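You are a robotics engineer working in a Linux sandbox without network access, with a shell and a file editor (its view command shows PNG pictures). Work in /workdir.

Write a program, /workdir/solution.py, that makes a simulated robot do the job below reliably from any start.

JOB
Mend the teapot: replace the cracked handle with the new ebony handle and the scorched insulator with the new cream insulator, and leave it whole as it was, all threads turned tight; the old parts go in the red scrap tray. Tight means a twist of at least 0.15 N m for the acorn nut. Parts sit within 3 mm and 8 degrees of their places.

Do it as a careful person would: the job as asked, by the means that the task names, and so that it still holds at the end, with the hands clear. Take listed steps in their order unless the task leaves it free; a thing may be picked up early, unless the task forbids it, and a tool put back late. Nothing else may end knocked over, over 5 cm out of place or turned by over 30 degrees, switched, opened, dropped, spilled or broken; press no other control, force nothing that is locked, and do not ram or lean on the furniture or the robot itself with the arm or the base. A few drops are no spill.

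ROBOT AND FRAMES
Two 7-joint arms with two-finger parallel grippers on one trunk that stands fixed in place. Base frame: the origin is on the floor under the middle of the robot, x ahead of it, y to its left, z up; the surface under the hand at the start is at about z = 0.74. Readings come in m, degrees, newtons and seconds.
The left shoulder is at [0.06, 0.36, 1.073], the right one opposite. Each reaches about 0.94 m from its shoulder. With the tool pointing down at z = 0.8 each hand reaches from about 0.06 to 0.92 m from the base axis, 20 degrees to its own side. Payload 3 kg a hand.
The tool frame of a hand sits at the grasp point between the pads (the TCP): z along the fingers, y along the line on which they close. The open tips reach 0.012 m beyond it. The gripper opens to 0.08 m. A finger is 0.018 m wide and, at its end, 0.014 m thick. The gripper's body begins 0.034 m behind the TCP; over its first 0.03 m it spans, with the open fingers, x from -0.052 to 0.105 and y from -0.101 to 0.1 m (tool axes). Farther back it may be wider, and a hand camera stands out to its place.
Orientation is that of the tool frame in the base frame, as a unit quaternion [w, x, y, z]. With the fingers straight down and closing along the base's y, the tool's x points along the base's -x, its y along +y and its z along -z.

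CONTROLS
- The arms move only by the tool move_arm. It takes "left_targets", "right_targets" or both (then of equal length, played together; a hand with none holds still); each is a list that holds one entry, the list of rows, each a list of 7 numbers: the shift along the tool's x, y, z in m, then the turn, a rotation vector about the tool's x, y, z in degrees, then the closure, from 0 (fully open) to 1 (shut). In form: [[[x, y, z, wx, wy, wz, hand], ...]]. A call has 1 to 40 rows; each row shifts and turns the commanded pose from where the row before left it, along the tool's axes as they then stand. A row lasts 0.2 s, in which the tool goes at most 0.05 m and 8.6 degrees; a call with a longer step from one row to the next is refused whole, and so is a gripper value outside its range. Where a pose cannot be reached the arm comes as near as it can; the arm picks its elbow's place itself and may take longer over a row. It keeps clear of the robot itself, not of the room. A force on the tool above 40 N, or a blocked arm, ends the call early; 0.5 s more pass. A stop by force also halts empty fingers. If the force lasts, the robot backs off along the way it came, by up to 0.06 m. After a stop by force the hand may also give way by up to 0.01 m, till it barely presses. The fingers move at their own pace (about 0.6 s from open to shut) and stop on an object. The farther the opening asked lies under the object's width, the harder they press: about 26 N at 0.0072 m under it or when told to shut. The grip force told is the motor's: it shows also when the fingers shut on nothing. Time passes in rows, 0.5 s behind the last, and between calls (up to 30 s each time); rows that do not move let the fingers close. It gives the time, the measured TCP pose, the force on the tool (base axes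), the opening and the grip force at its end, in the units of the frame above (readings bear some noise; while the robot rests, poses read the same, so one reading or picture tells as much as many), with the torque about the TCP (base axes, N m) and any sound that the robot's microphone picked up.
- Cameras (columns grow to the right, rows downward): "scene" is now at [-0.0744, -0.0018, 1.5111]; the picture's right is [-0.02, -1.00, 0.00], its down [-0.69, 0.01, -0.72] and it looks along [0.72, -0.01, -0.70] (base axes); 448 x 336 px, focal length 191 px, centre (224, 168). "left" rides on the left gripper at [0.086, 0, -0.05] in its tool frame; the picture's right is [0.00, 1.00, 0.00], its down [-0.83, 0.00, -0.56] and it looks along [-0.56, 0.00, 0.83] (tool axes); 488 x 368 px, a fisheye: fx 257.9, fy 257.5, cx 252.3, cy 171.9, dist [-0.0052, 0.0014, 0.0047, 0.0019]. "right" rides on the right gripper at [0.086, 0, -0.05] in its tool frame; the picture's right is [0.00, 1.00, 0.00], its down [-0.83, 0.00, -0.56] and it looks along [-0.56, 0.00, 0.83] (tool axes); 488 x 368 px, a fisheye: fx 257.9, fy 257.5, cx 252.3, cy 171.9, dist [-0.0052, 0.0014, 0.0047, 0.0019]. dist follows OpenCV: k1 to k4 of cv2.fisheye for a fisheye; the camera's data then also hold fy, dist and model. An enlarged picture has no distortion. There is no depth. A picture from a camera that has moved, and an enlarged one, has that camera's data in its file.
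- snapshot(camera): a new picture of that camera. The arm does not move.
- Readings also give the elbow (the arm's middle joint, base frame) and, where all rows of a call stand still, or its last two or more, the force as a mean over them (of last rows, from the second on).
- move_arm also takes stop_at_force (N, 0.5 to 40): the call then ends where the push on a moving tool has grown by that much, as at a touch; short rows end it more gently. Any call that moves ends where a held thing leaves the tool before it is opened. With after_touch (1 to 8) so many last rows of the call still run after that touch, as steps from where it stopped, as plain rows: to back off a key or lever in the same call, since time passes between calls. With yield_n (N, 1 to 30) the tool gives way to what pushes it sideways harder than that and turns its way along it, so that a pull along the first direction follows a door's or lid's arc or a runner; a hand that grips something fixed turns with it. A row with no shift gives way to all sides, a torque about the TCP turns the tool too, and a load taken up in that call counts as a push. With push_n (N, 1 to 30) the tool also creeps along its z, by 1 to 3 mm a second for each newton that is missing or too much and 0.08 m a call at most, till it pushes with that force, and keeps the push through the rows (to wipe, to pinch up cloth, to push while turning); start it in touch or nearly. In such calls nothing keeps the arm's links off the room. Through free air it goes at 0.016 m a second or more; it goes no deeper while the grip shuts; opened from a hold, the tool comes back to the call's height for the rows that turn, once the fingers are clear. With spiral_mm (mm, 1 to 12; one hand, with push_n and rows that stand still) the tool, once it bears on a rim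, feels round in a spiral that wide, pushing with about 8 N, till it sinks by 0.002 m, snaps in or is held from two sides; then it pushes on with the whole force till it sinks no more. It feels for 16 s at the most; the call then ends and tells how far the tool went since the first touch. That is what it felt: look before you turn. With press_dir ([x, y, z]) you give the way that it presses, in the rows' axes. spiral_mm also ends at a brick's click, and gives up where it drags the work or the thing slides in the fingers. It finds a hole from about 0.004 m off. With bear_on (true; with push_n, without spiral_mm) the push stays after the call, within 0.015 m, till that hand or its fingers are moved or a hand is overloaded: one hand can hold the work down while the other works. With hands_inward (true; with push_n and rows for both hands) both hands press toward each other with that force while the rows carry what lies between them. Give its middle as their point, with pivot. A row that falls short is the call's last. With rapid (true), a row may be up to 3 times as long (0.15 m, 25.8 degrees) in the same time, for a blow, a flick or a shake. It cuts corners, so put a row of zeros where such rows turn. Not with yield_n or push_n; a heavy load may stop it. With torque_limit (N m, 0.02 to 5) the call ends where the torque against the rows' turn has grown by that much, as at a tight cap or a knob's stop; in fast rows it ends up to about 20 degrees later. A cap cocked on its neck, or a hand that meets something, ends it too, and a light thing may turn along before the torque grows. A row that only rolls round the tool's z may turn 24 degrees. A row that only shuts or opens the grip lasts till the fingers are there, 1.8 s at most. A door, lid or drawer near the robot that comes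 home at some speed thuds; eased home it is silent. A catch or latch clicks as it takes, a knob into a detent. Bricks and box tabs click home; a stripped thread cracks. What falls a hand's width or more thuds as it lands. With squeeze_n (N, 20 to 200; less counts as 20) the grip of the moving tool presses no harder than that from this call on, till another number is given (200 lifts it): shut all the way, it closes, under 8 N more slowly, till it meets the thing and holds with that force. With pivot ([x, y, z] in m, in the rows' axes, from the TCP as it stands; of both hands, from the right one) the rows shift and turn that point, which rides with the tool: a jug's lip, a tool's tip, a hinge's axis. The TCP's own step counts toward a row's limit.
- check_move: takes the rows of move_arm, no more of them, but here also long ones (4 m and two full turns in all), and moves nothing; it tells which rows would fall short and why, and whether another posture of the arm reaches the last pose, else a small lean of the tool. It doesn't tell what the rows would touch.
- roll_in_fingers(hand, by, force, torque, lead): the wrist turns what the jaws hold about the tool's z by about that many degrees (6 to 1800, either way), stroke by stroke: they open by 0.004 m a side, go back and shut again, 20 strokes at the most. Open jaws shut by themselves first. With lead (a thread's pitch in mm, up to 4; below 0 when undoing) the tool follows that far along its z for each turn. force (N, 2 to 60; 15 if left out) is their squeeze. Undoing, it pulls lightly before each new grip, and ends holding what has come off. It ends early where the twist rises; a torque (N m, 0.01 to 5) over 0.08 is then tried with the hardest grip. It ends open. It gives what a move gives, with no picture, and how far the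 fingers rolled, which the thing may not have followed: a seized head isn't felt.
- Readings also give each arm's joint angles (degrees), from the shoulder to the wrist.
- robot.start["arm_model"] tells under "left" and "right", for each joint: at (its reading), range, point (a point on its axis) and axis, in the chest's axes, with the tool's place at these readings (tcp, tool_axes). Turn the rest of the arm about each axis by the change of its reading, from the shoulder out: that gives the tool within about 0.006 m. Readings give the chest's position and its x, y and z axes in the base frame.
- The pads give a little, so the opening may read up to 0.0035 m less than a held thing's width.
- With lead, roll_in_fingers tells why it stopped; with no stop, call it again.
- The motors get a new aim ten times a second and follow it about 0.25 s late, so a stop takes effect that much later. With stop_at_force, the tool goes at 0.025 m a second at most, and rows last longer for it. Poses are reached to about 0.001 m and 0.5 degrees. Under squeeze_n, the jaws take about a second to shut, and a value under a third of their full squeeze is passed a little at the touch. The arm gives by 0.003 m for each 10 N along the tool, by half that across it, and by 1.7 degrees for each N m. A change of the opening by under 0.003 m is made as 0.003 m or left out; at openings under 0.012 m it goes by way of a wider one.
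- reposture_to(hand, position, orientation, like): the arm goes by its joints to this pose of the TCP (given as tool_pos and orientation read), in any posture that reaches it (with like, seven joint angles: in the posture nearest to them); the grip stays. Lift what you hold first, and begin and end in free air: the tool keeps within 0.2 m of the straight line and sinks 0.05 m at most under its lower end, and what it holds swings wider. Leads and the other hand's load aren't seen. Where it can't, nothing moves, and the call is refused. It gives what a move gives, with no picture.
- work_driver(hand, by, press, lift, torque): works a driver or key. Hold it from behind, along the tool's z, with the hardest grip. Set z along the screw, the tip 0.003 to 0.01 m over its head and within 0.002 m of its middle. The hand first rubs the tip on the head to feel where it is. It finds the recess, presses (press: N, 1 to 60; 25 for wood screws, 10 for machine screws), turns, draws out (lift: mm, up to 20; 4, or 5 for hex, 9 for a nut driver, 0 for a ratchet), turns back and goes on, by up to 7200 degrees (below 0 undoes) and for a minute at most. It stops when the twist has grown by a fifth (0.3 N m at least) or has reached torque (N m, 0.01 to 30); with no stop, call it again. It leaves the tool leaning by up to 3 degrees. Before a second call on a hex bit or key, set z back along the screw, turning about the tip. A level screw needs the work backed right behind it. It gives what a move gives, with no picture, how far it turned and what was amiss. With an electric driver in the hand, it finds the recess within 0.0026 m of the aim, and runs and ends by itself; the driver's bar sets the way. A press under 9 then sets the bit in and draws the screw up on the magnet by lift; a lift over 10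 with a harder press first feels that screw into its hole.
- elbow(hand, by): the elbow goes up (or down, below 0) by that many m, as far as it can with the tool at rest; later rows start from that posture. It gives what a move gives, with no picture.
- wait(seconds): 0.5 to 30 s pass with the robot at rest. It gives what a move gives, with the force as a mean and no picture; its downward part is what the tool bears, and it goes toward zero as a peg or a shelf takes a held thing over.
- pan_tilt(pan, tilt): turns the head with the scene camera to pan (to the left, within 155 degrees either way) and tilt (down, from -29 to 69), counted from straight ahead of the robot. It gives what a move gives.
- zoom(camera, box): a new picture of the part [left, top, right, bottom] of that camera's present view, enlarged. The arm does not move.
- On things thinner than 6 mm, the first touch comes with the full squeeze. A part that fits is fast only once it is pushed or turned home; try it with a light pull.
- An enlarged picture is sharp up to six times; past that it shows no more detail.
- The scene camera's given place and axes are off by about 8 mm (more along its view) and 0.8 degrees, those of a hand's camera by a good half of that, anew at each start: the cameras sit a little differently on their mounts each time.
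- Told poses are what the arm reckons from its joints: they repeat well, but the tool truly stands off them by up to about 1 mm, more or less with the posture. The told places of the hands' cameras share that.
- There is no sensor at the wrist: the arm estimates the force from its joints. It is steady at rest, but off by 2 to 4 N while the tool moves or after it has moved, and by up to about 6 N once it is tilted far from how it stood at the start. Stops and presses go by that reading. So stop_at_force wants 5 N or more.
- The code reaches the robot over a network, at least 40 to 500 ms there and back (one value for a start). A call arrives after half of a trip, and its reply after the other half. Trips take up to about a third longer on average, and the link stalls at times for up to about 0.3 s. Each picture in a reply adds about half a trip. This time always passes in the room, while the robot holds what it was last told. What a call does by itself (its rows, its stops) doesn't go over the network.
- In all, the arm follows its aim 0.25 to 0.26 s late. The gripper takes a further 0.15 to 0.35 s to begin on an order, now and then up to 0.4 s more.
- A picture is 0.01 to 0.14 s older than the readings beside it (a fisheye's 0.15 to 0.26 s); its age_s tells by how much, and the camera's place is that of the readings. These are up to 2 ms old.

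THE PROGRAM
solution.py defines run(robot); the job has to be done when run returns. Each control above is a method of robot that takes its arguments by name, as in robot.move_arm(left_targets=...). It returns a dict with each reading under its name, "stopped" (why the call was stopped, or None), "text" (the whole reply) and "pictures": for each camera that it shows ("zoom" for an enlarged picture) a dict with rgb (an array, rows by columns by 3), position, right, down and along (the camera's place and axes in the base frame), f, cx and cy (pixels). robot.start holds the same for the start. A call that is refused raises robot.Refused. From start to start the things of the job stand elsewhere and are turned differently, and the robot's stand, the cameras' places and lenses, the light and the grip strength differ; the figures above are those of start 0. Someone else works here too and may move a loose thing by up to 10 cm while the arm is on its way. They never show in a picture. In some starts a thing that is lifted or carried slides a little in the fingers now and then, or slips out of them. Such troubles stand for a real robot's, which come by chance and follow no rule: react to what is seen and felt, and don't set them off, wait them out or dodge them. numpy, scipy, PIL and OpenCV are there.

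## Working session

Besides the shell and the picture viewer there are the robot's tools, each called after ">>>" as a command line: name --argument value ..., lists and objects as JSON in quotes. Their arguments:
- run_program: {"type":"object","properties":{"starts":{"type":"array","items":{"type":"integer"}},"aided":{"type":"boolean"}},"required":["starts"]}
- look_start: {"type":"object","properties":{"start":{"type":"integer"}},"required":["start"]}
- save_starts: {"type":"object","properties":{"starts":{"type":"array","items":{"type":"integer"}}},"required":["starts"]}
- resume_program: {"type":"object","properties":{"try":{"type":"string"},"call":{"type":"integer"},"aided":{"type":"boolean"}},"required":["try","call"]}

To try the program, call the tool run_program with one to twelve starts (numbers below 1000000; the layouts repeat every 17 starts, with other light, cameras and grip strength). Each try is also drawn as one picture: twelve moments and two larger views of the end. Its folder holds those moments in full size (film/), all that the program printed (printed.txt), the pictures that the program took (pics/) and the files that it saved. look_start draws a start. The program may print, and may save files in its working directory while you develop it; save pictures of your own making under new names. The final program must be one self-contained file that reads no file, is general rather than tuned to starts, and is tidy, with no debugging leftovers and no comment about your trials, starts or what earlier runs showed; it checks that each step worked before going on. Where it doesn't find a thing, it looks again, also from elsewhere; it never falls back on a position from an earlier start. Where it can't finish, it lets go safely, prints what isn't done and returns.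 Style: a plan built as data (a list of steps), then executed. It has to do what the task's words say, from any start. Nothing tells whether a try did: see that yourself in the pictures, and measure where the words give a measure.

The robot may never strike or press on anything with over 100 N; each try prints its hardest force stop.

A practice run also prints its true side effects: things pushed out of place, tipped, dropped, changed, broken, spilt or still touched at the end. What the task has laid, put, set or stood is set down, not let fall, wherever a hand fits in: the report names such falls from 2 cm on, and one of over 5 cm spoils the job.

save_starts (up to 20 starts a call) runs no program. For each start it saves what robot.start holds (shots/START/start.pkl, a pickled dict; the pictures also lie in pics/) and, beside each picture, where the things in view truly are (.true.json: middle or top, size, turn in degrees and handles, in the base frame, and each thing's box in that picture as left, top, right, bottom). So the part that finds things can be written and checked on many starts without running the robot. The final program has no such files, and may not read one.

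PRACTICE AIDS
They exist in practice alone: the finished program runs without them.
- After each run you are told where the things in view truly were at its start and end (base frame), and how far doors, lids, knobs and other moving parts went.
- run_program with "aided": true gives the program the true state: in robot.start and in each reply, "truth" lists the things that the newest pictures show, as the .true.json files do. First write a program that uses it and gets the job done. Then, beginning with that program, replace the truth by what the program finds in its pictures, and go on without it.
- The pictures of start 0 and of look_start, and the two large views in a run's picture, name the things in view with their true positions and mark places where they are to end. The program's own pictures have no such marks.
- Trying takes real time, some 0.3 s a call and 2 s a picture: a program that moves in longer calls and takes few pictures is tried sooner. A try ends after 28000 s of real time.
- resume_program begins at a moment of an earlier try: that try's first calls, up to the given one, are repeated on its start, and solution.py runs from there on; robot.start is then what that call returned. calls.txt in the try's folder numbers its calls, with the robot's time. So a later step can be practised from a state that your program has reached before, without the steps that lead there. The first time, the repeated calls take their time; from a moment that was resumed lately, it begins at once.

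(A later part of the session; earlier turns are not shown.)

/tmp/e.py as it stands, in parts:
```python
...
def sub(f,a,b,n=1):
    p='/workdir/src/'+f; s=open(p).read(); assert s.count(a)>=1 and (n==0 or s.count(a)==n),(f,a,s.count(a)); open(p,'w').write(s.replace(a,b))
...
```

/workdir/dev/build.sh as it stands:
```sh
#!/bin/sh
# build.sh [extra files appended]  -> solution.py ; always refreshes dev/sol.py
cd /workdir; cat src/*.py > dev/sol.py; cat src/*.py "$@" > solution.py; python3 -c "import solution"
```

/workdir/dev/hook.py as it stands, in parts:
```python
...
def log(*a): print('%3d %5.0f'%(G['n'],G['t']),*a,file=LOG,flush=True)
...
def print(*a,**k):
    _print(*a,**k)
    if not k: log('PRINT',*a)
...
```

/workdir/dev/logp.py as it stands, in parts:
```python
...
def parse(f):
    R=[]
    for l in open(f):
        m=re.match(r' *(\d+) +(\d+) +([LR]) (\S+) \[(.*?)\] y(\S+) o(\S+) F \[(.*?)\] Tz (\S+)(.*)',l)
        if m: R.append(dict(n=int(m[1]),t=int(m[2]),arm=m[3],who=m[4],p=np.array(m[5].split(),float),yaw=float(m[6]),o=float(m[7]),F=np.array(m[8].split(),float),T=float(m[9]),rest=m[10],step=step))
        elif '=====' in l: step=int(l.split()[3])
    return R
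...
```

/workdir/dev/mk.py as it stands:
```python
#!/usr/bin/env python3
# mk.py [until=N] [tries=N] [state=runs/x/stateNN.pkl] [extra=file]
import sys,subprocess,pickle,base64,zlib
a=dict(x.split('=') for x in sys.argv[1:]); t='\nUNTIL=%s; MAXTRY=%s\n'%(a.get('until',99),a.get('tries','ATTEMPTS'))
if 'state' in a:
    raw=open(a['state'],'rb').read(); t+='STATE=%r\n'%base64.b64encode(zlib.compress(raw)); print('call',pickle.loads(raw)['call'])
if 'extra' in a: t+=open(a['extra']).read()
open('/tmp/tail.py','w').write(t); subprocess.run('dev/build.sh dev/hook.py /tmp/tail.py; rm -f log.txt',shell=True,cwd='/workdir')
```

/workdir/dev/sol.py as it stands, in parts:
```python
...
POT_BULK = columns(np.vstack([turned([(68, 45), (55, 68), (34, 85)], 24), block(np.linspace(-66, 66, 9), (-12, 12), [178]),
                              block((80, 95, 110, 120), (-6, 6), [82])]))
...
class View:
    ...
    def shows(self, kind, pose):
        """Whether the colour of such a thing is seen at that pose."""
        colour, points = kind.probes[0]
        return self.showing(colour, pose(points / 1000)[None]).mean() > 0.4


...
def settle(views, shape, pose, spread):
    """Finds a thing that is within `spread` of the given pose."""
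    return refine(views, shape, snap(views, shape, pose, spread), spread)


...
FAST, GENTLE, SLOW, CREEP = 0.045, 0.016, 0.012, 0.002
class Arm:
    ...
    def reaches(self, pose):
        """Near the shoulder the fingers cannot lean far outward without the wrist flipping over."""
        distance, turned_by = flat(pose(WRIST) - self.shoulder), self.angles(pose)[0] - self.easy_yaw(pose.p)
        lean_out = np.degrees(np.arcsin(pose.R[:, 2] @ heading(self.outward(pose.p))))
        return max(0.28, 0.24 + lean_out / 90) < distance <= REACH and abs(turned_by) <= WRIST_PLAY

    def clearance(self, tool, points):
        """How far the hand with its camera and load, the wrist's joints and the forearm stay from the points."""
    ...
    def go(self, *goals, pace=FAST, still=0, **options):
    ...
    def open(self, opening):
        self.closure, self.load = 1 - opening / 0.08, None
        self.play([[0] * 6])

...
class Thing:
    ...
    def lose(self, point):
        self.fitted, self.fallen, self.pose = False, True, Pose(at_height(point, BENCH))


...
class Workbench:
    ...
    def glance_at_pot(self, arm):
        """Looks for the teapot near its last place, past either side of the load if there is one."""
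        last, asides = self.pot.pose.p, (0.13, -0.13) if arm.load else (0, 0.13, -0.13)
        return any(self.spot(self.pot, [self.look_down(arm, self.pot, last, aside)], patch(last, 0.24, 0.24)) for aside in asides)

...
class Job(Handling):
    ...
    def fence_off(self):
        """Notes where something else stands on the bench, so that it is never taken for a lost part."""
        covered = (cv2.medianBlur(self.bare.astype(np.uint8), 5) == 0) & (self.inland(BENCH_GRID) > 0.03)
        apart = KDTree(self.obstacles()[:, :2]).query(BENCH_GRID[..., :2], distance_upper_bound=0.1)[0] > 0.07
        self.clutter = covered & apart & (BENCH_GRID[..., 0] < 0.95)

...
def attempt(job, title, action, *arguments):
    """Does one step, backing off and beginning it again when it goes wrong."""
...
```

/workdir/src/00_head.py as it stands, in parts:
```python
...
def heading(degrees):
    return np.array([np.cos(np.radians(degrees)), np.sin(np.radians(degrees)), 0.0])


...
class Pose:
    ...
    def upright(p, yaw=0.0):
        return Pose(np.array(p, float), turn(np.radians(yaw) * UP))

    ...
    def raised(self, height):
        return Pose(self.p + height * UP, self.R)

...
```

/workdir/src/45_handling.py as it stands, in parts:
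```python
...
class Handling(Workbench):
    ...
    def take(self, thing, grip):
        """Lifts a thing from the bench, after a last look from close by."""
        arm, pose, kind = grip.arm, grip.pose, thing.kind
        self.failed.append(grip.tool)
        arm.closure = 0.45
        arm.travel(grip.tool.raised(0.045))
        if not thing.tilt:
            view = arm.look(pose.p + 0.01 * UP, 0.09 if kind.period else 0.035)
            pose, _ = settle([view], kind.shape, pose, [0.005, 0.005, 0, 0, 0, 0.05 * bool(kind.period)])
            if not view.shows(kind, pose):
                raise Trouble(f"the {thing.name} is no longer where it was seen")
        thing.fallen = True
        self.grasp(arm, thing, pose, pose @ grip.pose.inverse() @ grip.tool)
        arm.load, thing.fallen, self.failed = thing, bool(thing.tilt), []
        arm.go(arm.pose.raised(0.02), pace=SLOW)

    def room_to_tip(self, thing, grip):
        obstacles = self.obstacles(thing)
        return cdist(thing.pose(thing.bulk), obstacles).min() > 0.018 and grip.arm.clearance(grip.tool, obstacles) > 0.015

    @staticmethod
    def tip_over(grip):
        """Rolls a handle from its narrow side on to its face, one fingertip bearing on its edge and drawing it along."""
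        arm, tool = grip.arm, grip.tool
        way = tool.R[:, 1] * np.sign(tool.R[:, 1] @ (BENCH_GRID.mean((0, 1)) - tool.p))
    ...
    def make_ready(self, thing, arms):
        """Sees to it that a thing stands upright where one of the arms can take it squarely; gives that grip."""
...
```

```bash
cd /workdir && L=runs/050_start311/log.txt; grep -v "cross_to/go\|arrive/go\|SPOT ebony\|grasp/go\|set_down/\|TROUBLE" $L | sed 's/ F \[.*e[01]\.[0-9]*//; s/; acorn.*//; s/STOP.*/STOP/' | cut -c1-120 | uniq -f2 | head -100
```

```text
 16   589 INSPECT True ebony handle [2, 3, 4, 5] [571.2 155.8 740. ] yaw 167.4 tilt 0
 16   589    T cream 641,98,873 42/0; cream 657,13,873 -79/0; ebony 571,155,754 168/60
 16   589 BEST_GRIP left awk 19 [-13.  10.] sq True
 19   600 FIT take [6] [573.3 155.1 740. ] yaw -12.5 q0.60
 19   600    T ebony 571,155,754 168/60
 22   605   L grasp/shut [553.5 160.1 755. ] y-12 o15.9
 23   606 PRINT fit: the left fingers shut on 16 mm, not on 22 mm
 24   606    T cream 640,98,873 42/0; ebony 571,156,751 168/90
 25   606    T cream 640,98,873 42/0; cream 658,12,873 -78/0; ebony 571,156,751 168/90
 26   607   L back_off/open [553.5 160.1 755. ] y-12 o40.0
 27   611   L back_off/go [553.3 160.2 949.2] y-12 o40.0
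 32   619 FIT sight_pot [7, 8] [648.6  54.8 739.9] yaw 101.6 q0.34
 32   619    T cream 640,98,873 42/0; cream 658,12,873 -78/0
 32   619 FIT sight_pot [7, 8] [648.7  55.  739.9] yaw 101.6 q0.71
 32   619    T cream 640,98,873 42/0; cream 658,12,873 -78/0
 32   619 FIT gap_under [7, 8] [648.   53.6 870.7] yaw 101.6 q0.10
 32   619    T cream 640,98,873 42/0; cream 658,12,873 -78/0
 32   619 GAP_UNDER None
 47   642 INSPECT True ebony handle [10, 11, 12, 13] [571.4 155.6 740. ] yaw 167.1 tilt 90
 47   642    T cream 640,98,873 42/0; cream 658,12,873 -78/0; ebony 571,156,751 168/90
 47   642 BEST_GRIP left awk 236 [-13.   0.] sq False
 52   657   L grasp/shut [528.1 166.1 754.6] y-13 o15.9
 53   658   L take/go [528.7 165.2 775.2] y-13 o15.9
 54   667   L carry/go [655.4 453.8 825.4] y-85 o15.9
 55   668   L carry/go [655.4 454.8 794.9] y-85 o15.9
 57   672   L lower/go [657.1 454.7 754.2] y-85 o15.9
 74   699 INSPECT True ebony handle [15, 16, 17, 18] [660.6 410.3 740. ] yaw 94.3 tilt 90
 74   699    T cream 619,78,873 61/0; cream 662,2,873 -63/0; ebony 661,410,751 95/90
 74   699 BEST_GRIP left awk 225 [94.  0.] sq False
 77   714   L lower/go [677.1 412.6 774.2] y94 o44.0 STOP
 78   718   L tip_over/go [647.5 410.3 794.1] y94 o44.0
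 93   743 INSPECT True ebony handle [20, 21, 22, 23] [648.4 409.8 740. ] yaw 94.0 tilt 0
 93   743    T 
 93   743 BEST_GRIP left awk 4 [94.  0.] sq True
 96   755 FIT take [24] [648.1 409.4 740. ] yaw 94.1 q0.99
 99   760   L grasp/shut [647.8 410.1 755.3] y94 o21.5
100   761   L take/go [647.  409.4 775.1] y94 o21.5
101   769   L carry/go [649.6  53.  947.1] y17 o21.5
105   773 FIT sight_pot [25, 26] [638.7  39.4 739.8] yaw 107.9 q0.30
105   773    T cream 619,78,873 61/0; cream 662,2,873 -63/0; ebony 648,55,941 -38/180
108   778 SPOT teapot [27] [639.2  39.6 740. ] yaw 119.1
108   778 PRINT fit: the teapot is not where it was
109   778    T cream 619,78,873 61/0; cream 662,2,873 -63/0; ebony 672,191,1071 -27/180
111   784   L carry/go [700.3 207.9 794.1] y-103 o21.5
113   788   L lower/go [700.4 209.6 755.1] y-103 o21.5
118   796 SPOT teapot [28] [640.2  39.2 740. ] yaw 119.1
118   796 WORK_PLACE [564.  56. 740.] yaw 90.0
123   806 FIT sight_pot [29, 30] [640.   40.1 739.7] yaw 119.4 q0.70
124   810   L grasp_on_pot/go [661.9   1.5 949. ] y-151 o56.4
127   815   L grasp/shut [661.9   2.1 876.7] y-151 o20.7
128   821   L move_pot/go [564.7  12.2 877.5] y180 o20.7
129   822   L move_pot/open [564.5  12.  877.5] y180 o44.7
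130   824   L move_pot/go [564.5  11.2 938. ] y180 o44.7
133   830 SPOT teapot [31] [582.9  51.4 740. ] yaw 64.6
148   853 INSPECT True ebony handle [33, 34, 35, 36] [700.6 210.2 740. ] yaw 76.2 tilt 0
148   853    T 
148   853 BEST_GRIP left awk 6 [76.  0.] sq True
151   866 FIT take [37] [706.  205.3 740. ] yaw 76.0 q0.41
151   866    T ebony 693,151,748 -104/180
154   870   L grasp/shut [706.7 206.  754.3] y76 o21.5
155   872   L take/go [706.8 205.  773.9] y76 o21.5
156   877   L carry/go [582.4  51.2 950. ] y-20 o21.5
160   881 FIT sight_pot [38, 39] [583.1  52.5 740.2] yaw 64.5 q0.58
160   881    T cream 602,92,873 7/0; cream 564,12,873 -92/0; ebony 568,105,943 105/180
161   881 FIT check_load [40] [582.4  51.4 934.2] yaw -75.5 q0.34
161   881    T cream 602,92,873 7/0; cream 564,12,873 -92/0; ebony 568,105,943 105/180
161   881 FIT check_load [40] [582.1  53.  934.5] yaw -75.4 q0.36
161   881    T cream 602,92,873 7/0; cream 564,12,873 -92/0; ebony 568,105,943 105/180
161   881 FIT check_load [40] [580.9  57.  934.1] yaw -75.5 q0.39
161   881    T cream 602,92,873 7/0; cream 564,12,873 -92/0; ebony 568,105,943 105/180
161   881 PRINT fit: the ebony handle has slid in the fingers
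162   881    T cream 602,92,873 7/0; cream 564,12,873 -92/0; ebony 568,105,943 105/180
164   890   L carry/go [641.4 351.  795.5] y-1 o21.5
166   894   L lower/go [640.8 350.3 753.9] y-1 o21.5 STOP
171   901 SPOT teapot [41] [583.6  51.2 740. ] yaw 64.9
171   901 WORK_PLACE [576.  68. 740.] yaw 90.0
176   911 FIT sight_pot [42, 43] [583.9  52.2 739.7] yaw 64.9 q0.72
176   911    T cream 602,92,873 7/0; cream 564,12,873 -92/0
177   912   L grasp_on_pot/go [565.6  12.3 948.9] y-25 o56.4
180   917   L grasp/shut [565.6  12.2 877.4] y-25 o20.2
181   919   L move_pot/go [576.3  24.6 877.4] y-0 o20.2
182   920   L move_pot/open [576.5  25.1 877.2] y-0 o45.2
183   922   L move_pot/go [576.   24.9 937.5] y-0 o45.2
186   925 SPOT teapot [44] [592.3  64.5 740. ] yaw 67.8
201   948 INSPECT True ebony handle [46, 47, 48, 49] [583.8 351.  740. ] yaw -1.3 tilt 0
201   948    T cream 608,106,873 10/0; cream 576,24,873 -67/0; ebony 584,351,748 179/180
201   948 BEST_GRIP left awk 3 [-1.  0.] sq True
204   958 FIT take [50] [583.8 351.8 740. ] yaw -1.3 q0.89
204   958    T ebony 584,351,748 179/180
207   963   L grasp/shut [583.7 352.2 755. ] y-1 o21.5
208   964   L take/go [583.7 351.9 774.9] y-1 o21.5
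209   971   L carry/go [593.8  64.8 948.7] y-17 o21.5
213   975 FIT sight_pot [51, 52] [591.7  65.5 739.8] yaw 67.5 q0.74
213   975    T cream 608,106,873 10/0; cream 576,24,873 -67/0; ebony 592,64,942 108/180
214   975 FIT check_load [53] [592.8  64.4 934.2] yaw -71.9 q0.96
214   975    T cream 608,106,873 10/0; cream 576,24,873 -67/0; ebony 592,64,942 108/180
214   975 FIT check_load [53] [592.8  64.4 934.2] yaw -71.9 q0.96
214   975    T cream 608,106,873 10/0; cream 576,24,873 -67/0; ebony 592,64,942 108/180
214   975 FIT check_load [53] [592.8  64.4 934.2] yaw -71.9 q0.95
214   975    T cream 608,106,873 10/0; cream 576,24,873 -67/0; ebony 592,64,942 108/180
```

```bash
cd /workdir && python - <<'E'
import glob,re
D={}
for f in glob.glob('runs/0[345]*/log.txt'):
    L=open(f).read().split('\n'); name=None
    for l in L:
        m=re.search(r'SPOT (\w+ \w+)',l)
        if m: name=m[1].split()[1]
        if 'FIT take' in l: D.setdefault(name,[]).append(float(l.split('q')[-1]))
for k,v in D.items(): print(k,len(v),sorted(v)[:14])
E
PYTHONPATH=dev python - <<'E'
from e import *
sub('45_handling.py','''            pose, _ = settle([view], kind.shape, pose, [0.005, 0.005, 0, 0, 0, 0.05 * bool(kind.period)])
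            if not view.shows(kind, pose):
''','''            pose, share = settle([view], kind.shape, pose, [0.005, 0.005, 0, 0, 0, 0.05 * bool(kind.period)])
            if not view.shows(kind, pose) or kind.period and share < 0.5:
''')
sub('45_handling.py','''        arm.load, thing.fallen, self.failed = thing, bool(thing.tilt), []
        arm.go(arm.pose.raised(0.02), pace=SLOW)
''','''        arm.load, thing.fallen, self.failed = thing, bool(thing.tilt), []
        if cdist((arm.pose @ arm.held)(thing.bulk), self.pot.pose(POT_BULK)).min() < 0.016:
            self.draw_clear(arm)
        arm.go(arm.pose.raised(0.02), pace=SLOW)

    def draw_clear(self, arm):
        """Draws the load out from under the teapot's belly or spout, just over the bench and by the roomiest way."""
        start, obstacles = arm.pose.raised(0.004), self.obstacles()
        ways = [[Pose(start.p + far * heading(way), start.R) for far in np.linspace(0, 0.05, 6)] for way in range(0, 360, 20)]
        arm.go(*max(ways, key=lambda way: sum(min(0.02, arm.clearance(pose, obstacles)) * arm.reaches(pose) for pose in way)))
''')
E
cat > /tmp/x2.py <<'E'
def experiment(job):
    job.fence_off(); t=job.things['ebony handle']; t.lose(np.array([.571,.156,.93]))
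    job.make_ready(t,job.arms.values()); job.glance_at_pot(job.arms['left'])
E
python dev/mk.py state=runs/048_start311/state14.pkl extra=/tmp/x2.py
```

```text
insulator 28 [0.0, 0.0, 0.0, 0.66, 0.69, 0.77, 0.78, 0.79, 0.82, 0.82, 0.83, 0.84, 0.86, 0.86]
handle 34 [0.12, 0.41, 0.6, 0.63, 0.85, 0.86, 0.86, 0.87, 0.88, 0.89, 0.9, 0.92, 0.92, 0.92]
nut 46 [0.0, 0.0, 0.0, 0.33, 0.35, 0.37, 0.37, 0.38, 0.4, 0.4, 0.4, 0.41, 0.41, 0.41]
call 276
```

>>> resume_program --try "048_start311" --call 324 --aided true

```text
start 311: the program ran to its end; ended at 747 s after 65 calls; force stops 0; side effects: none; picture: runs/051_start311/film.png
truly, at the start (base frame, m): silver teapot middle [0.718, 0.114, 0.822], turned -113.0 degrees; cream insulator middle [0.56, 0.162, 0.745], turned 17.0 degrees; cream insulator middle [0.691, 0.05, 0.873], turned -113.0 degrees; ebony handle middle [0.494, 0.363, 0.748], turned -150.0 degrees; acorn nut middle [0.725, 0.131, 0.906], turned -113.0 degrees; acorn nut middle [0.691, 0.05, 0.906], turned -113.0 degrees; cracked handle middle [0.708, 0.091, 0.887], turned -113.0 degrees; scorched insulator middle [0.725, 0.131, 0.873], turned -113.0 degrees; pot scrap top [0.65, -0.14, 0.744], turned -93.0 degrees; red scrap tray middle [0.65, -0.14, 0.752], turned -93.0 degrees
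truly, at the end (base frame, m): silver teapot middle [0.642, 0.077, 0.822], turned -76.0 degrees; cream insulator middle [0.638, 0.095, 0.873], turned 44.0 degrees; cream insulator middle [0.658, 0.01, 0.873], turned -77.0 degrees; ebony handle middle [0.648, 0.409, 0.748], turned 94.0 degrees; acorn nut middle [0.641, 0.269, 0.751], turned 8.0 degrees; acorn nut middle [0.524, -0.131, 0.751], turned -74.0 degrees; cracked handle middle [0.666, -0.141, 0.752], turned -93.0 degrees; scorched insulator middle [0.623, -0.17, 0.749], turned -95.0 degrees; pot scrap top [0.65, -0.14, 0.744], turned -93.0 degrees; red scrap tray middle [0.65, -0.14, 0.752], turned -93.0 degrees; teapot leaflet middle [0.952, 0.111, 0.873], turned -90.0 degrees
```

```bash
cd /workdir && cat > /tmp/x3.py <<'E'
def experiment(job):
    job.fence_off(); T=job.things; job.pot.pose=Pose.upright((.601,.025,.74),94)
    for n,p in (('left nut',(.68,.209,.74)),('right nut',(.58,-.19,.74))): T[n].fitted=False; T[n].pose=Pose.upright(p)
    T['cracked handle'].lose(np.array([.63,-.04,.9]))
    print(attempt(job,'scrap',Job.scrap,'cracked handle'))
E
python dev/mk.py state=runs/047_start300/state08.pkl extra=/tmp/x3.py
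```

```text
call 0
```

>>> resume_program --try "047_start300" --call 208 --aided true

```text
start 300: the program ran to its end; ended at 655 s after 83 calls; force stops 0; side effects: none; picture: runs/052_start300/film.png
truly, at the start (base frame, m): silver teapot middle [0.619, 0.042, 0.822], turned -140.0 degrees; cream insulator middle [0.702, 0.304, 0.745], turned -20.0 degrees; cream insulator middle [0.566, -0.003, 0.873], turned -140.0 degrees; ebony handle middle [0.771, 0.22, 0.748], turned 87.0 degrees; acorn nut middle [0.634, 0.053, 0.906], turned -140.0 degrees; acorn nut middle [0.566, -0.003, 0.906], turned -140.0 degrees; cracked handle middle [0.6, 0.025, 0.887], turned -140.0 degrees; scorched insulator middle [0.634, 0.053, 0.873], turned -140.0 degrees; pot scrap top [0.7, -0.24, 0.744], turned -93.0 degrees; red scrap tray middle [0.7, -0.24, 0.752], turned -93.0 degrees
truly, at the end (base frame, m): silver teapot middle [0.599, 0.05, 0.822], turned -86.0 degrees; cream insulator middle [0.702, 0.304, 0.745], turned -20.0 degrees; cream insulator middle [0.604, -0.018, 0.873], turned -86.0 degrees; ebony handle middle [0.771, 0.22, 0.748], turned 87.0 degrees; acorn nut middle [0.68, 0.209, 0.751], turned -15.0 degrees; acorn nut middle [0.58, -0.19, 0.751], turned -78.0 degrees; cracked handle middle [0.716, -0.242, 0.752], turned -93.0 degrees; scorched insulator middle [0.598, 0.07, 0.873], turned -86.0 degrees; pot scrap top [0.7, -0.24, 0.744], turned -93.0 degrees; red scrap tray middle [0.7, -0.24, 0.752], turned -93.0 degrees; drip pan middle [0.535, 0.62, 0.745], turned -90.0 degrees; teapot leaflet middle [0.974, -0.011, 0.873], turned -89.0 degrees; drip pan middle [0.535, 0.71, 0.745], turned -90.0 degrees; candle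 cup middle [0.625, 0.63, 0.758], turned -90.0 degrees; candle cup middle [0.625, 0.705, 0.758], turned -90.0 degrees
True
```

```bash
cd /workdir && grep "SPOT\|INSPECT\|BEST\|tip_over\|draw_clear" runs/052_start300/log.txt | cut -c1-110 | head -14; dev/build.sh && python dev/dry.py > /tmp/dry_v11.txt 2>&1; diff <(grep -v "^ " /tmp/dry_v10.txt) <(grep -v "^ " /tmp/dry_v11.txt) | cut -c1-150; cp solution.py /tmp/solution_v11.py; rm -rf /tmp/src_v11; cp -r src /tmp/src_v11; python dev/mk.py
```

```text
  4   472 SPOT scrap tray [1] [ 700.6 -240.   740. ] yaw 87.0
  7   476 SPOT cracked handle [2] [807.8 -49.3 740. ] yaw 42.3
 19   500 INSPECT True cracked handle [3, 4, 5, 6] [813.9 -43.4 740. ] yaw 42.4 tilt 90
 19   500 BEST_GRIP right awk 238 [42.  0.] sq False
 33   540 SPOT cracked handle [7] [ 530.2 -124.4  740. ] yaw 26.6
 45   563 INSPECT True cracked handle [8, 9, 10, 11] [ 530.3 -124.7  740. ] yaw 26.5 tilt 90
 45   563 BEST_GRIP right awk 223 [27.  0.] sq False
 49   582   R tip_over/go [ 525.3 -114.1  793.9] y26 o44.0 F [-1.6 -1.3  0.1] Tz -0.03 q-17,35,41,127,-46,32,3
 52   586 SPOT cracked handle [12] [ 525.9 -116.8  740. ] yaw 24.3
 64   608 INSPECT True cracked handle [13, 14, 15, 16] [ 525.8 -117.3  740. ] yaw 24.3 tilt 0
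 64   608 BEST_GRIP right awk 3 [24.  0.] sq True
 83   655 SPOT cracked handle [19] [ 718.  -241.3  744. ] yaw 87.1
2c2
< 2 home 705,69/79 W624,91/90(2s) F640,289 F680,-70 Gr14 Gl5 Gl4 Gr4 back 0 t818
---
> 2 home 705,69/79 W624,91/90 F640,289 F680,-70 Gr14 Gl5 Gl4 Gr4 back 0 t818
```

>>> run_program --starts '[310,320,321,322,323,324,325,326,329,330,331,332]' --aided true

```text
start 310: the program ran to its end; ended at 954 s after 520 calls; force stops 0; side effects: none; picture: runs/053_start310/film.png
truly, at the start (base frame, m): silver teapot middle [0.731, 0.005, 0.822], turned -143.0 degrees; cream insulator middle [0.883, 0.093, 0.745], turned 171.0 degrees; cream insulator middle [0.676, -0.037, 0.873], turned -143.0 degrees; ebony handle middle [0.727, 0.354, 0.748], turned 108.0 degrees; acorn nut middle [0.746, 0.016, 0.906], turned -143.0 degrees; acorn nut middle [0.676, -0.037, 0.906], turned -143.0 degrees; cracked handle middle [0.711, -0.011, 0.887], turned -143.0 degrees; scorched insulator middle [0.746, 0.016, 0.873], turned -143.0 degrees; pot scrap top [0.8, -0.24, 0.744], turned -93.0 degrees
truly, at the end (base frame, m): silver teapot middle [0.731, 0.005, 0.822], turned -143.0 degrees; cream insulator middle [0.746, 0.016, 0.873], turned -3.0 degrees; cream insulator middle [0.676, -0.038, 0.873], turned -145.0 degrees; ebony handle middle [0.711, -0.011, 0.887], turned 37.0 degrees; acorn nut middle [0.746, 0.016, 0.906], turned 165.0 degrees; acorn nut middle [0.676, -0.037, 0.906], turned -9.0 degrees; cracked handle middle [0.816, -0.242, 0.752], turned -93.0 degrees; scorched insulator middle [0.772, -0.269, 0.749], turned -94.0 degrees; pot scrap top [0.8, -0.24, 0.744], turned -93.0 degrees; drip pan middle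 [0.635, 0.62, 0.745], turned -90.0 degrees
The left nut holds against 0.53 N m.
The right nut holds against 0.49 N m.
wall 1899 cpu 21

start 320: the program ran to its end; ended at 1048 s after 497 calls; force stops 0; side effects: none; picture: runs/053_start320/film.png
truly, at the start (base frame, m): silver teapot middle [0.626, 0.176, 0.822], turned -87.0 degrees; cream insulator middle [0.463, 0.368, 0.745], turned 50.0 degrees; cream insulator middle [0.629, 0.107, 0.873], turned -87.0 degrees; ebony handle middle [0.64, 0.308, 0.748], turned 177.0 degrees; acorn nut middle [0.625, 0.195, 0.906], turned -87.0 degrees; acorn nut middle [0.629, 0.107, 0.906], turned -87.0 degrees; cracked handle middle [0.627, 0.151, 0.887], turned -87.0 degrees; scorched insulator middle [0.625, 0.195, 0.873], turned -87.0 degrees; pot scrap top [0.6, -0.14, 0.744], turned -93.0 degrees; red scrap tray middle [0.6, -0.14, 0.752], turned -93.0 degrees
truly, at the end (base frame, m): silver teapot middle [0.625, 0.176, 0.822], turned -87.0 degrees; cream insulator middle [0.624, 0.194, 0.873], turned 49.0 degrees; cream insulator middle [0.629, 0.107, 0.873], turned -87.0 degrees; ebony handle middle [0.627, 0.151, 0.887], turned 93.0 degrees; acorn nut middle [0.624, 0.195, 0.906], turned -162.0 degrees; acorn nut middle [0.629, 0.107, 0.906], turned -45.0 degrees; cracked handle middle [0.615, -0.142, 0.752], turned -92.0 degrees; scorched insulator middle [0.574, -0.168, 0.749], turned -93.0 degrees; pot scrap top [0.6, -0.14, 0.744], turned -93.0 degrees; drip pan middle [0.435, 0.72, 0.745], turned -90.0 degrees; candle cup middle [0.525, 0.73, 0.758], turned -90.0 degrees; gilt nozzle middle [0.61, 0.73, 0.751], turned -90.0 degrees; drip pan middle [0.435, 0.81,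 0.745], turned -90.0 degrees; candle cup middle [0.525, 0.805, 0.758], turned -90.0 degrees
The left nut holds against 0.37 N m.
The right nut holds against 0.45 N m.
wall 2147 cpu 21

start 321: the program ran to its end; ended at 910 s after 505 calls; force stops 0; side effects: none; picture: runs/053_start321/film.png
truly, at the start (base frame, m): silver teapot middle [0.705, 0.151, 0.822], turned -121.0 degrees; cream insulator middle [0.81, -0.028, 0.745], turned -143.0 degrees; cream insulator middle [0.67, 0.092, 0.873], turned -121.0 degrees; ebony handle middle [0.854, 0.374, 0.748], turned 177.0 degrees; acorn nut middle [0.715, 0.167, 0.906], turned -121.0 degrees; acorn nut middle [0.67, 0.092, 0.906], turned -121.0 degrees; cracked handle middle [0.692, 0.13, 0.887], turned -121.0 degrees; pot scrap top [0.8, -0.24, 0.744], turned -93.0 degrees; red scrap tray middle [0.8, -0.24, 0.752], turned -93.0 degrees
truly, at the end (base frame, m): silver teapot middle [0.704, 0.152, 0.822], turned -120.0 degrees; cream insulator middle [0.713, 0.167, 0.873], turned 142.0 degrees; cream insulator middle [0.669, 0.093, 0.873], turned -121.0 degrees; ebony handle middle [0.691, 0.131, 0.887], turned 59.0 degrees; acorn nut middle [0.713, 0.168, 0.906], turned -164.0 degrees; acorn nut middle [0.669, 0.092, 0.906], turned 104.0 degrees; cracked handle middle [0.818, -0.242, 0.752], turned -93.0 degrees; scorched insulator middle [0.772, -0.269, 0.749], turned -93.0 degrees; pot scrap top [0.8, -0.24, 0.744], turned -93.0 degrees; drip pan middle [0.635, 0.62, 0.745], turned -90.0 degrees
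The left nut holds against 0.22 N m.
The right nut holds against 0.52 N m.
wall 1871 cpu 20

start 322: the program ran to its end; ended at 1049 s after 515 calls; force stops 0; side effects: none; picture: runs/053_start322/film.png
truly, at the start (base frame, m): silver teapot middle [0.679, 0.247, 0.822], turned -45.0 degrees; cream insulator middle [0.585, 0.017, 0.745], turned -91.0 degrees; cream insulator middle [0.729, 0.198, 0.873], turned -45.0 degrees; ebony handle middle [0.916, 0.439, 0.748], turned 33.0 degrees; acorn nut middle [0.666, 0.26, 0.906], turned -45.0 degrees; acorn nut middle [0.729, 0.198, 0.906], turned -45.0 degrees; cracked handle middle [0.697, 0.229, 0.887], turned -45.0 degrees; scorched insulator middle [0.666, 0.26, 0.873], turned -45.0 degrees; pot scrap top [0.7, -0.14, 0.744], turned -93.0 degrees; red scrap tray middle [0.7, -0.14, 0.752], turned -93.0 degrees
truly, at the end (base frame, m): silver teapot middle [0.68, 0.245, 0.822], turned -45.0 degrees; cream insulator middle [0.667, 0.258, 0.873], turned 58.0 degrees; cream insulator middle [0.728, 0.196, 0.873], turned -46.0 degrees; ebony handle middle [0.697, 0.227, 0.887], turned -45.0 degrees; acorn nut middle [0.667, 0.258, 0.906], turned -137.0 degrees; acorn nut middle [0.729, 0.195, 0.906], turned -171.0 degrees; cracked handle middle [0.716, -0.141, 0.752], turned -93.0 degrees; scorched insulator middle [0.672, -0.17, 0.749], turned 88.0 degrees; pot scrap top [0.7, -0.14, 0.744], turned -93.0 degrees; drip pan middle [0.535, 0.72, 0.745], turned -90.0 degrees; candle cup middle [0.625, 0.73, 0.758], turned -90.0 degrees
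The left nut holds against 0.40 N m.
The right nut holds against 0.40 N m.
wall 2194 cpu 21

start 323: the program ran to its end; ended at 920 s after 505 calls; force stops 0; side effects: none; picture: runs/053_start323/film.png
truly, at the start (base frame, m): silver teapot middle [0.669, 0.107, 0.822], turned -142.0 degrees; cream insulator middle [0.845, 0.268, 0.745], turned 77.0 degrees; ebony handle middle [0.802, 0.366, 0.748], turned 82.0 degrees; acorn nut middle [0.684, 0.118, 0.906], turned -142.0 degrees; acorn nut middle [0.615, 0.064, 0.906], turned -142.0 degrees; cracked handle middle [0.649, 0.091, 0.887], turned -142.0 degrees; pot scrap top [0.75, -0.14, 0.744], turned -93.0 degrees; red scrap tray middle [0.75, -0.14, 0.752], turned -93.0 degrees
truly, at the end (base frame, m): silver teapot middle [0.67, 0.106, 0.822], turned -141.0 degrees; cream insulator middle [0.685, 0.118, 0.873], turned 55.0 degrees; cream insulator middle [0.616, 0.062, 0.873], turned -142.0 degrees; ebony handle middle [0.651, 0.091, 0.887], turned -141.0 degrees; acorn nut middle [0.685, 0.118, 0.906], turned 168.0 degrees; acorn nut middle [0.616, 0.063, 0.906], turned -62.0 degrees; cracked handle middle [0.764, -0.142, 0.752], turned -93.0 degrees; scorched insulator middle [0.724, -0.171, 0.749], turned -93.0 degrees; pot scrap top [0.75, -0.14, 0.744], turned -93.0 degrees; drip pan middle [0.585, 0.72, 0.745], turned -90.0 degrees
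The left nut holds against 0.41 N m.
The right nut holds against 0.49 N m.
wall 2090 cpu 21

start 324: the program ran to its end; ended at 1037 s after 523 calls; force stops 0; side effects: none; picture: runs/053_start324/film.png
truly, at the start (base frame, m): silver teapot middle [0.726, -0.056, 0.822], turned -95.0 degrees; cream insulator middle [0.517, 0.112, 0.745], turned 123.0 degrees; cream insulator middle [0.72, -0.125, 0.873], turned -95.0 degrees; ebony handle middle [0.615, 0.273, 0.748], turned 34.0 degrees; acorn nut middle [0.728, -0.037, 0.906], turned -95.0 degrees; acorn nut middle [0.72, -0.125, 0.906], turned -95.0 degrees; cracked handle middle [0.724, -0.081, 0.887], turned -95.0 degrees; scorched insulator middle [0.728, -0.037, 0.873], turned -95.0 degrees; pot scrap top [0.7, -0.29, 0.744], turned -93.0 degrees; red scrap tray middle [0.7, -0.29, 0.752], turned -93.0 degrees
truly, at the end (base frame, m): silver teapot middle [0.726, -0.057, 0.822], turned -96.0 degrees; cream insulator middle [0.727, -0.038, 0.873], turned 147.0 degrees; cream insulator middle [0.719, -0.125, 0.873], turned -97.0 degrees; ebony handle middle [0.724, -0.081, 0.887], turned 84.0 degrees; acorn nut middle [0.728, -0.038, 0.906], turned 119.0 degrees; acorn nut middle [0.719, -0.126, 0.906], turned 41.0 degrees; cracked handle middle [0.718, -0.292, 0.752], turned -93.0 degrees; scorched insulator middle [0.673, -0.319, 0.749], turned -93.0 degrees; pot scrap top [0.7, -0.29, 0.744], turned -93.0 degrees
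fit the ebony handle: the ebony handle is no longer where it was seen
turn the left nut on tight: the left nut is no longer where it was seen
The left nut holds against 0.45 N m.
The right nut holds against 0.48 N m.
wall 2024 cpu 22

start 325: the program ran to its end; ended at 1072 s after 563 calls; force stops 0; side effects: none; picture: runs/053_start325/film.png
truly, at the start (base frame, m): silver teapot middle [0.71, 0.094, 0.822], turned -101.0 degrees; cream insulator middle [0.79, -0.059, 0.745], turned -45.0 degrees; cream insulator middle [0.696, 0.026, 0.873], turned -101.0 degrees; ebony handle middle [0.726, 0.339, 0.748], turned 100.0 degrees; acorn nut middle [0.714, 0.112, 0.906], turned -101.0 degrees; acorn nut middle [0.696, 0.026, 0.906], turned -101.0 degrees; cracked handle middle [0.705, 0.069, 0.887], turned -101.0 degrees; scorched insulator middle [0.714, 0.112, 0.873], turned -101.0 degrees; pot scrap top [0.75, -0.24, 0.744], turned -93.0 degrees; red scrap tray middle [0.75, -0.24, 0.752], turned -93.0 degrees
truly, at the end (base frame, m): silver teapot middle [0.709, 0.095, 0.822], turned -101.0 degrees; cream insulator middle [0.696, 0.027, 0.873], turned -101.0 degrees; ebony handle middle [0.704, 0.07, 0.887], turned 79.0 degrees; acorn nut middle [0.713, 0.113, 0.906], turned -117.0 degrees; acorn nut middle [0.695, 0.027, 0.906], turned 14.0 degrees; cracked handle middle [0.767, -0.238, 0.752], turned -93.0 degrees; scorched insulator middle [0.726, -0.267, 0.749], turned -93.0 degrees; pot scrap top [0.75, -0.24, 0.744], turned -93.0 degrees; drip pan middle [0.585, 0.62, 0.745], turned -90.0 degrees; drip pan middle [0.585, 0.71, 0.745], turned -90.0 degrees; candle cup middle [0.675, 0.63, 0.758], turned -90.0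 degrees
turn the left nut on tight: the left nut is no longer where it was seen
turn the left nut on tight: the left nut has left the fingers
The left nut holds against 0.24 N m.
The right nut holds against 0.27 N m.
wall 2094 cpu 23

start 326: the program ran to its end; ended at 1178 s after 593 calls; force stops 0; side effects: none; picture: runs/053_start326/film.png
truly, at the start (base frame, m): silver teapot middle [0.533, 0.243, 0.822], turned -115.0 degrees; cream insulator middle [0.678, 0.219, 0.745], turned -81.0 degrees; cream insulator middle [0.504, 0.18, 0.873], turned -115.0 degrees; ebony handle middle [0.56, 0.417, 0.748], turned 163.0 degrees; acorn nut middle [0.541, 0.26, 0.906], turned -115.0 degrees; acorn nut middle [0.504, 0.18, 0.906], turned -115.0 degrees; cracked handle middle [0.522, 0.22, 0.887], turned -115.0 degrees; scorched insulator middle [0.541, 0.26, 0.873], turned -115.0 degrees; pot scrap top [0.65, -0.14, 0.744], turned -93.0 degrees; red scrap tray middle [0.65, -0.14, 0.752], turned -93.0 degrees; drip pan middle [0.485, 0.72, 0.745], turned -90.0 degrees; candle cup middle [0.575, 0.73, 0.758], turned -90.0 degrees
truly, at the end (base frame, m): silver teapot middle [0.532, 0.243, 0.822], turned -114.0 degrees; cream insulator middle [0.504, 0.179, 0.873], turned -115.0 degrees; ebony handle middle [0.521, 0.221, 0.887], turned -114.0 degrees; acorn nut middle [0.54, 0.26, 0.906], turned 158.0 degrees; acorn nut middle [0.504, 0.18, 0.906], turned -23.0 degrees; cracked handle middle [0.666, -0.141, 0.752], turned -93.0 degrees; scorched insulator middle [0.623, -0.169, 0.749], turned 72.0 degrees; pot scrap top [0.65, -0.14, 0.744], turned -93.0 degrees; drip pan middle [0.485, 0.72, 0.745], turned -90.0 degrees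; candle cup middle [0.575, 0.73, 0.758], turned -90.0 degrees; drip pan middle [0.485, 0.81, 0.745], turned -90.0 degrees
fit the new insulator: the new insulator is no longer where it was seen
fit the ebony handle: the ebony handle has left the fingers
fit the ebony handle: the ebony handle has left the fingers
fit the ebony handle: the ebony handle has left the fingers
The left nut holds against 0.27 N m.
The right nut holds against 0.27 N m.
wall 2371 cpu 24

start 329: the program ran to its end; ended at 1065 s after 521 calls; force stops 0; side effects: none; picture: runs/053_start329/film.png
truly, at the start (base frame, m): silver teapot middle [0.647, -0.043, 0.822], turned -31.0 degrees; cream insulator middle [0.52, 0.225, 0.745], turned -100.0 degrees; ebony handle middle [0.664, 0.186, 0.748], turned 1.0 degrees; acorn nut middle [0.631, -0.033, 0.906], turned -31.0 degrees; acorn nut middle [0.706, -0.079, 0.906], turned -31.0 degrees; cracked handle middle [0.668, -0.056, 0.887], turned -31.0 degrees; scorched insulator middle [0.631, -0.033, 0.873], turned -31.0 degrees; pot scrap top [0.65, -0.29, 0.744], turned -93.0 degrees; red scrap tray middle [0.65, -0.29, 0.752], turned -93.0 degrees
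truly, at the end (base frame, m): silver teapot middle [0.646, -0.042, 0.822], turned -32.0 degrees; cream insulator middle [0.63, -0.034, 0.873], turned -26.0 degrees; cream insulator middle [0.706, -0.079, 0.873], turned -25.0 degrees; ebony handle middle [0.668, -0.055, 0.887], turned -32.0 degrees; acorn nut middle [0.63, -0.033, 0.906], turned -97.0 degrees; acorn nut middle [0.705, -0.079, 0.906], turned 63.0 degrees; cracked handle middle [0.665, -0.291, 0.752], turned -93.0 degrees; scorched insulator middle [0.622, -0.319, 0.749], turned -92.0 degrees; pot scrap top [0.65, -0.29, 0.744], turned -93.0 degrees; drip pan middle [0.485, 0.57, 0.745], turned -90.0 degrees; drip pan middle [0.485, 0.66, 0.745], turned -90.0 degrees; candle cup middle [0.575, 0.58, 0.758], turned -90.0 degrees; candle cup middle [0.575, 0.655, 0.758], turned -90.0 degrees; gilt nozzle middle [0.66, 0.58, 0.751], turned -90.0 degrees; gilt nozzle middle [0.66, 0.655, 0.751], turned -90.0 degrees
The left nut holds against 0.40 N m.
The right nut holds against 0.38 N m.
wall 2198 cpu 23

start 330: the program ran to its end; ended at 900 s after 505 calls; force stops 0; side effects: none; picture: runs/053_start330/film.png
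truly, at the start (base frame, m): silver teapot middle [0.621, 0.145, 0.822], turned -99.0 degrees; cream insulator middle [0.565, 0.326, 0.745], turned 73.0 degrees; cream insulator middle [0.61, 0.077, 0.873], turned -99.0 degrees; ebony handle middle [0.453, 0.275, 0.748], turned 10.0 degrees; acorn nut middle [0.624, 0.163, 0.906], turned -99.0 degrees; acorn nut middle [0.61, 0.077, 0.906], turned -99.0 degrees; cracked handle middle [0.617, 0.12, 0.887], turned -99.0 degrees; scorched insulator middle [0.624, 0.163, 0.873], turned -99.0 degrees; pot scrap top [0.6, -0.14, 0.744], turned -93.0 degrees; red scrap tray middle [0.6, -0.14, 0.752], turned -93.0 degrees
truly, at the end (base frame, m): silver teapot middle [0.622, 0.145, 0.822], turned -100.0 degrees; cream insulator middle [0.625, 0.164, 0.873], turned 65.0 degrees; cream insulator middle [0.611, 0.076, 0.873], turned -101.0 degrees; ebony handle middle [0.618, 0.12, 0.887], turned -100.0 degrees; acorn nut middle [0.626, 0.164, 0.906], turned 76.0 degrees; acorn nut middle [0.61, 0.077, 0.906], turned -61.0 degrees; cracked handle middle [0.616, -0.141, 0.752], turned -93.0 degrees; scorched insulator middle [0.573, -0.168, 0.749], turned -93.0 degrees; pot scrap top [0.6, -0.14, 0.744], turned -93.0 degrees; drip pan middle [0.435, 0.72, 0.745], turned -90.0 degrees; candle cup middle [0.525, 0.73, 0.758], turned -90.0 degrees; gilt nozzle middle [0.61, 0.73, 0.751], turned -90.0 degrees; drip pan middle [0.435, 0.81, 0.745], turned -90.0 degrees; candle cup middle [0.525, 0.805, 0.758], turned -90.0 degrees
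The left nut holds against 0.31 N m.
The right nut holds against 0.24 N m.
wall 1905 cpu 22

start 331: the program ran to its end; ended at 997 s after 561 calls; force stops 0; side effects: none; picture: runs/053_start331/film.png
truly, at the start (base frame, m): silver teapot middle [0.651, 0.247, 0.822], turned -114.0 degrees; cream insulator middle [0.746, 0.417, 0.745], turned -7.0 degrees; cream insulator middle [0.623, 0.184, 0.873], turned -114.0 degrees; ebony handle middle [0.615, 0.523, 0.748], turned -116.0 degrees; acorn nut middle [0.659, 0.264, 0.906], turned -114.0 degrees; acorn nut middle [0.623, 0.184, 0.906], turned -114.0 degrees; cracked handle middle [0.641, 0.224, 0.887], turned -114.0 degrees; scorched insulator middle [0.659, 0.264, 0.873], turned -114.0 degrees; pot scrap top [0.7, -0.09, 0.744], turned -93.0 degrees; red scrap tray middle [0.7, -0.09, 0.752], turned -93.0 degrees
truly, at the end (base frame, m): silver teapot middle [0.652, 0.246, 0.822], turned -115.0 degrees; cream insulator middle [0.66, 0.262, 0.873], turned 48.0 degrees; cream insulator middle [0.623, 0.182, 0.873], turned -116.0 degrees; ebony handle middle [0.642, 0.223, 0.887], turned 65.0 degrees; acorn nut middle [0.66, 0.263, 0.906], turned 179.0 degrees; acorn nut middle [0.623, 0.183, 0.906], turned -72.0 degrees; cracked handle middle [0.713, -0.093, 0.752], turned -93.0 degrees; scorched insulator middle [0.67, -0.12, 0.749], turned -75.0 degrees; pot scrap top [0.7, -0.09, 0.744], turned -93.0 degrees; drip pan middle [0.535, 0.77, 0.745], turned -90.0 degrees
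fit the new insulator: the new insulator is no longer where it was seen
fit the new insulator: the new insulator has left the fingers
The left nut holds against 0.45 N m.
The right nut holds against 0.53 N m.
wall 2075 cpu 23

start 332: the program ran to its end; ended at 939 s after 505 calls; force stops 0; side effects: none; picture: runs/053_start332/film.png
truly, at the start (base frame, m): silver teapot middle [0.592, 0.084, 0.822], turned -50.0 degrees; cream insulator middle [0.442, 0.134, 0.745], turned -105.0 degrees; cream insulator middle [0.637, 0.032, 0.873], turned -50.0 degrees; ebony handle middle [0.581, 0.299, 0.748], turned 8.0 degrees; acorn nut middle [0.58, 0.099, 0.906], turned -50.0 degrees; acorn nut middle [0.637, 0.032, 0.906], turned -50.0 degrees; cracked handle middle [0.608, 0.065, 0.887], turned -50.0 degrees; scorched insulator middle [0.58, 0.099, 0.873], turned -50.0 degrees; pot scrap top [0.65, -0.19, 0.744], turned -93.0 degrees; red scrap tray middle [0.65, -0.19, 0.752], turned -93.0 degrees
truly, at the end (base frame, m): silver teapot middle [0.593, 0.084, 0.822], turned -50.0 degrees; cream insulator middle [0.581, 0.097, 0.873], turned -33.0 degrees; cream insulator middle [0.638, 0.031, 0.873], turned -50.0 degrees; ebony handle middle [0.609, 0.065, 0.887], turned -50.0 degrees; acorn nut middle [0.581, 0.098, 0.906], turned -139.0 degrees; acorn nut middle [0.638, 0.031, 0.906], turned 16.0 degrees; cracked handle middle [0.666, -0.192, 0.752], turned -93.0 degrees; scorched insulator middle [0.623, -0.219, 0.749], turned -92.0 degrees; pot scrap top [0.65, -0.19, 0.744], turned -93.0 degrees; drip pan middle [0.485, 0.67, 0.745], turned -90.0 degrees; candle cup middle [0.575, 0.68, 0.758], turned -90.0 degrees;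 drip pan middle [0.485, 0.76, 0.745], turned -90.0 degrees; candle cup middle [0.575, 0.755, 0.758], turned -90.0 degrees
The left nut holds against 0.30 N m.
The right nut holds against 0.27 N m.
wall 1981 cpu 22
```

```bash
cd /workdir && dev/build.sh && rm -f log.txt && cmp solution.py /tmp/solution_v11.py && echo same_as_v11; python - <<'E'
import ast,re
s=open('solution.py').read(); t=ast.parse(s)
names=[n.name for n in ast.walk(t) if isinstance(n,(ast.FunctionDef,ast.ClassDef))]+[x.id for n in t.body if isinstance(n,ast.Assign) for x in ast.walk(n) if isinstance(x,ast.Name) and isinstance(x.ctx,ast.Store)]+[a.asname or a.name for n in t.body if isinstance(n,(ast.Import,ast.ImportFrom)) for a in n.names]
print('unused',[n for n in set(names) if len(re.findall(r'\b%s\b'%n,s))<2 and not n.startswith('__')])
import solution
print('colours unused',[c for c in solution.COLOURS if s.count('"%s"'%c)<2])
print('lines',s.count('\n'),'longest',max(map(len,s.split('\n'))))
print('suspicious',re.findall(r'(?i)\b(?:truth|pickle|debug|trial|todo|sleep|imread|imwrite)\b|(?<![.\w])(?<!def )open\(',s))
print([l.strip() for l in s.split('\n') if '#' in l and '----' not in l])
E
```

```text
same_as_v11
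unused []
colours unused []
lines 1593 longest 132
suspicious []
['# -- looking', '# -- choosing places and grips']
```

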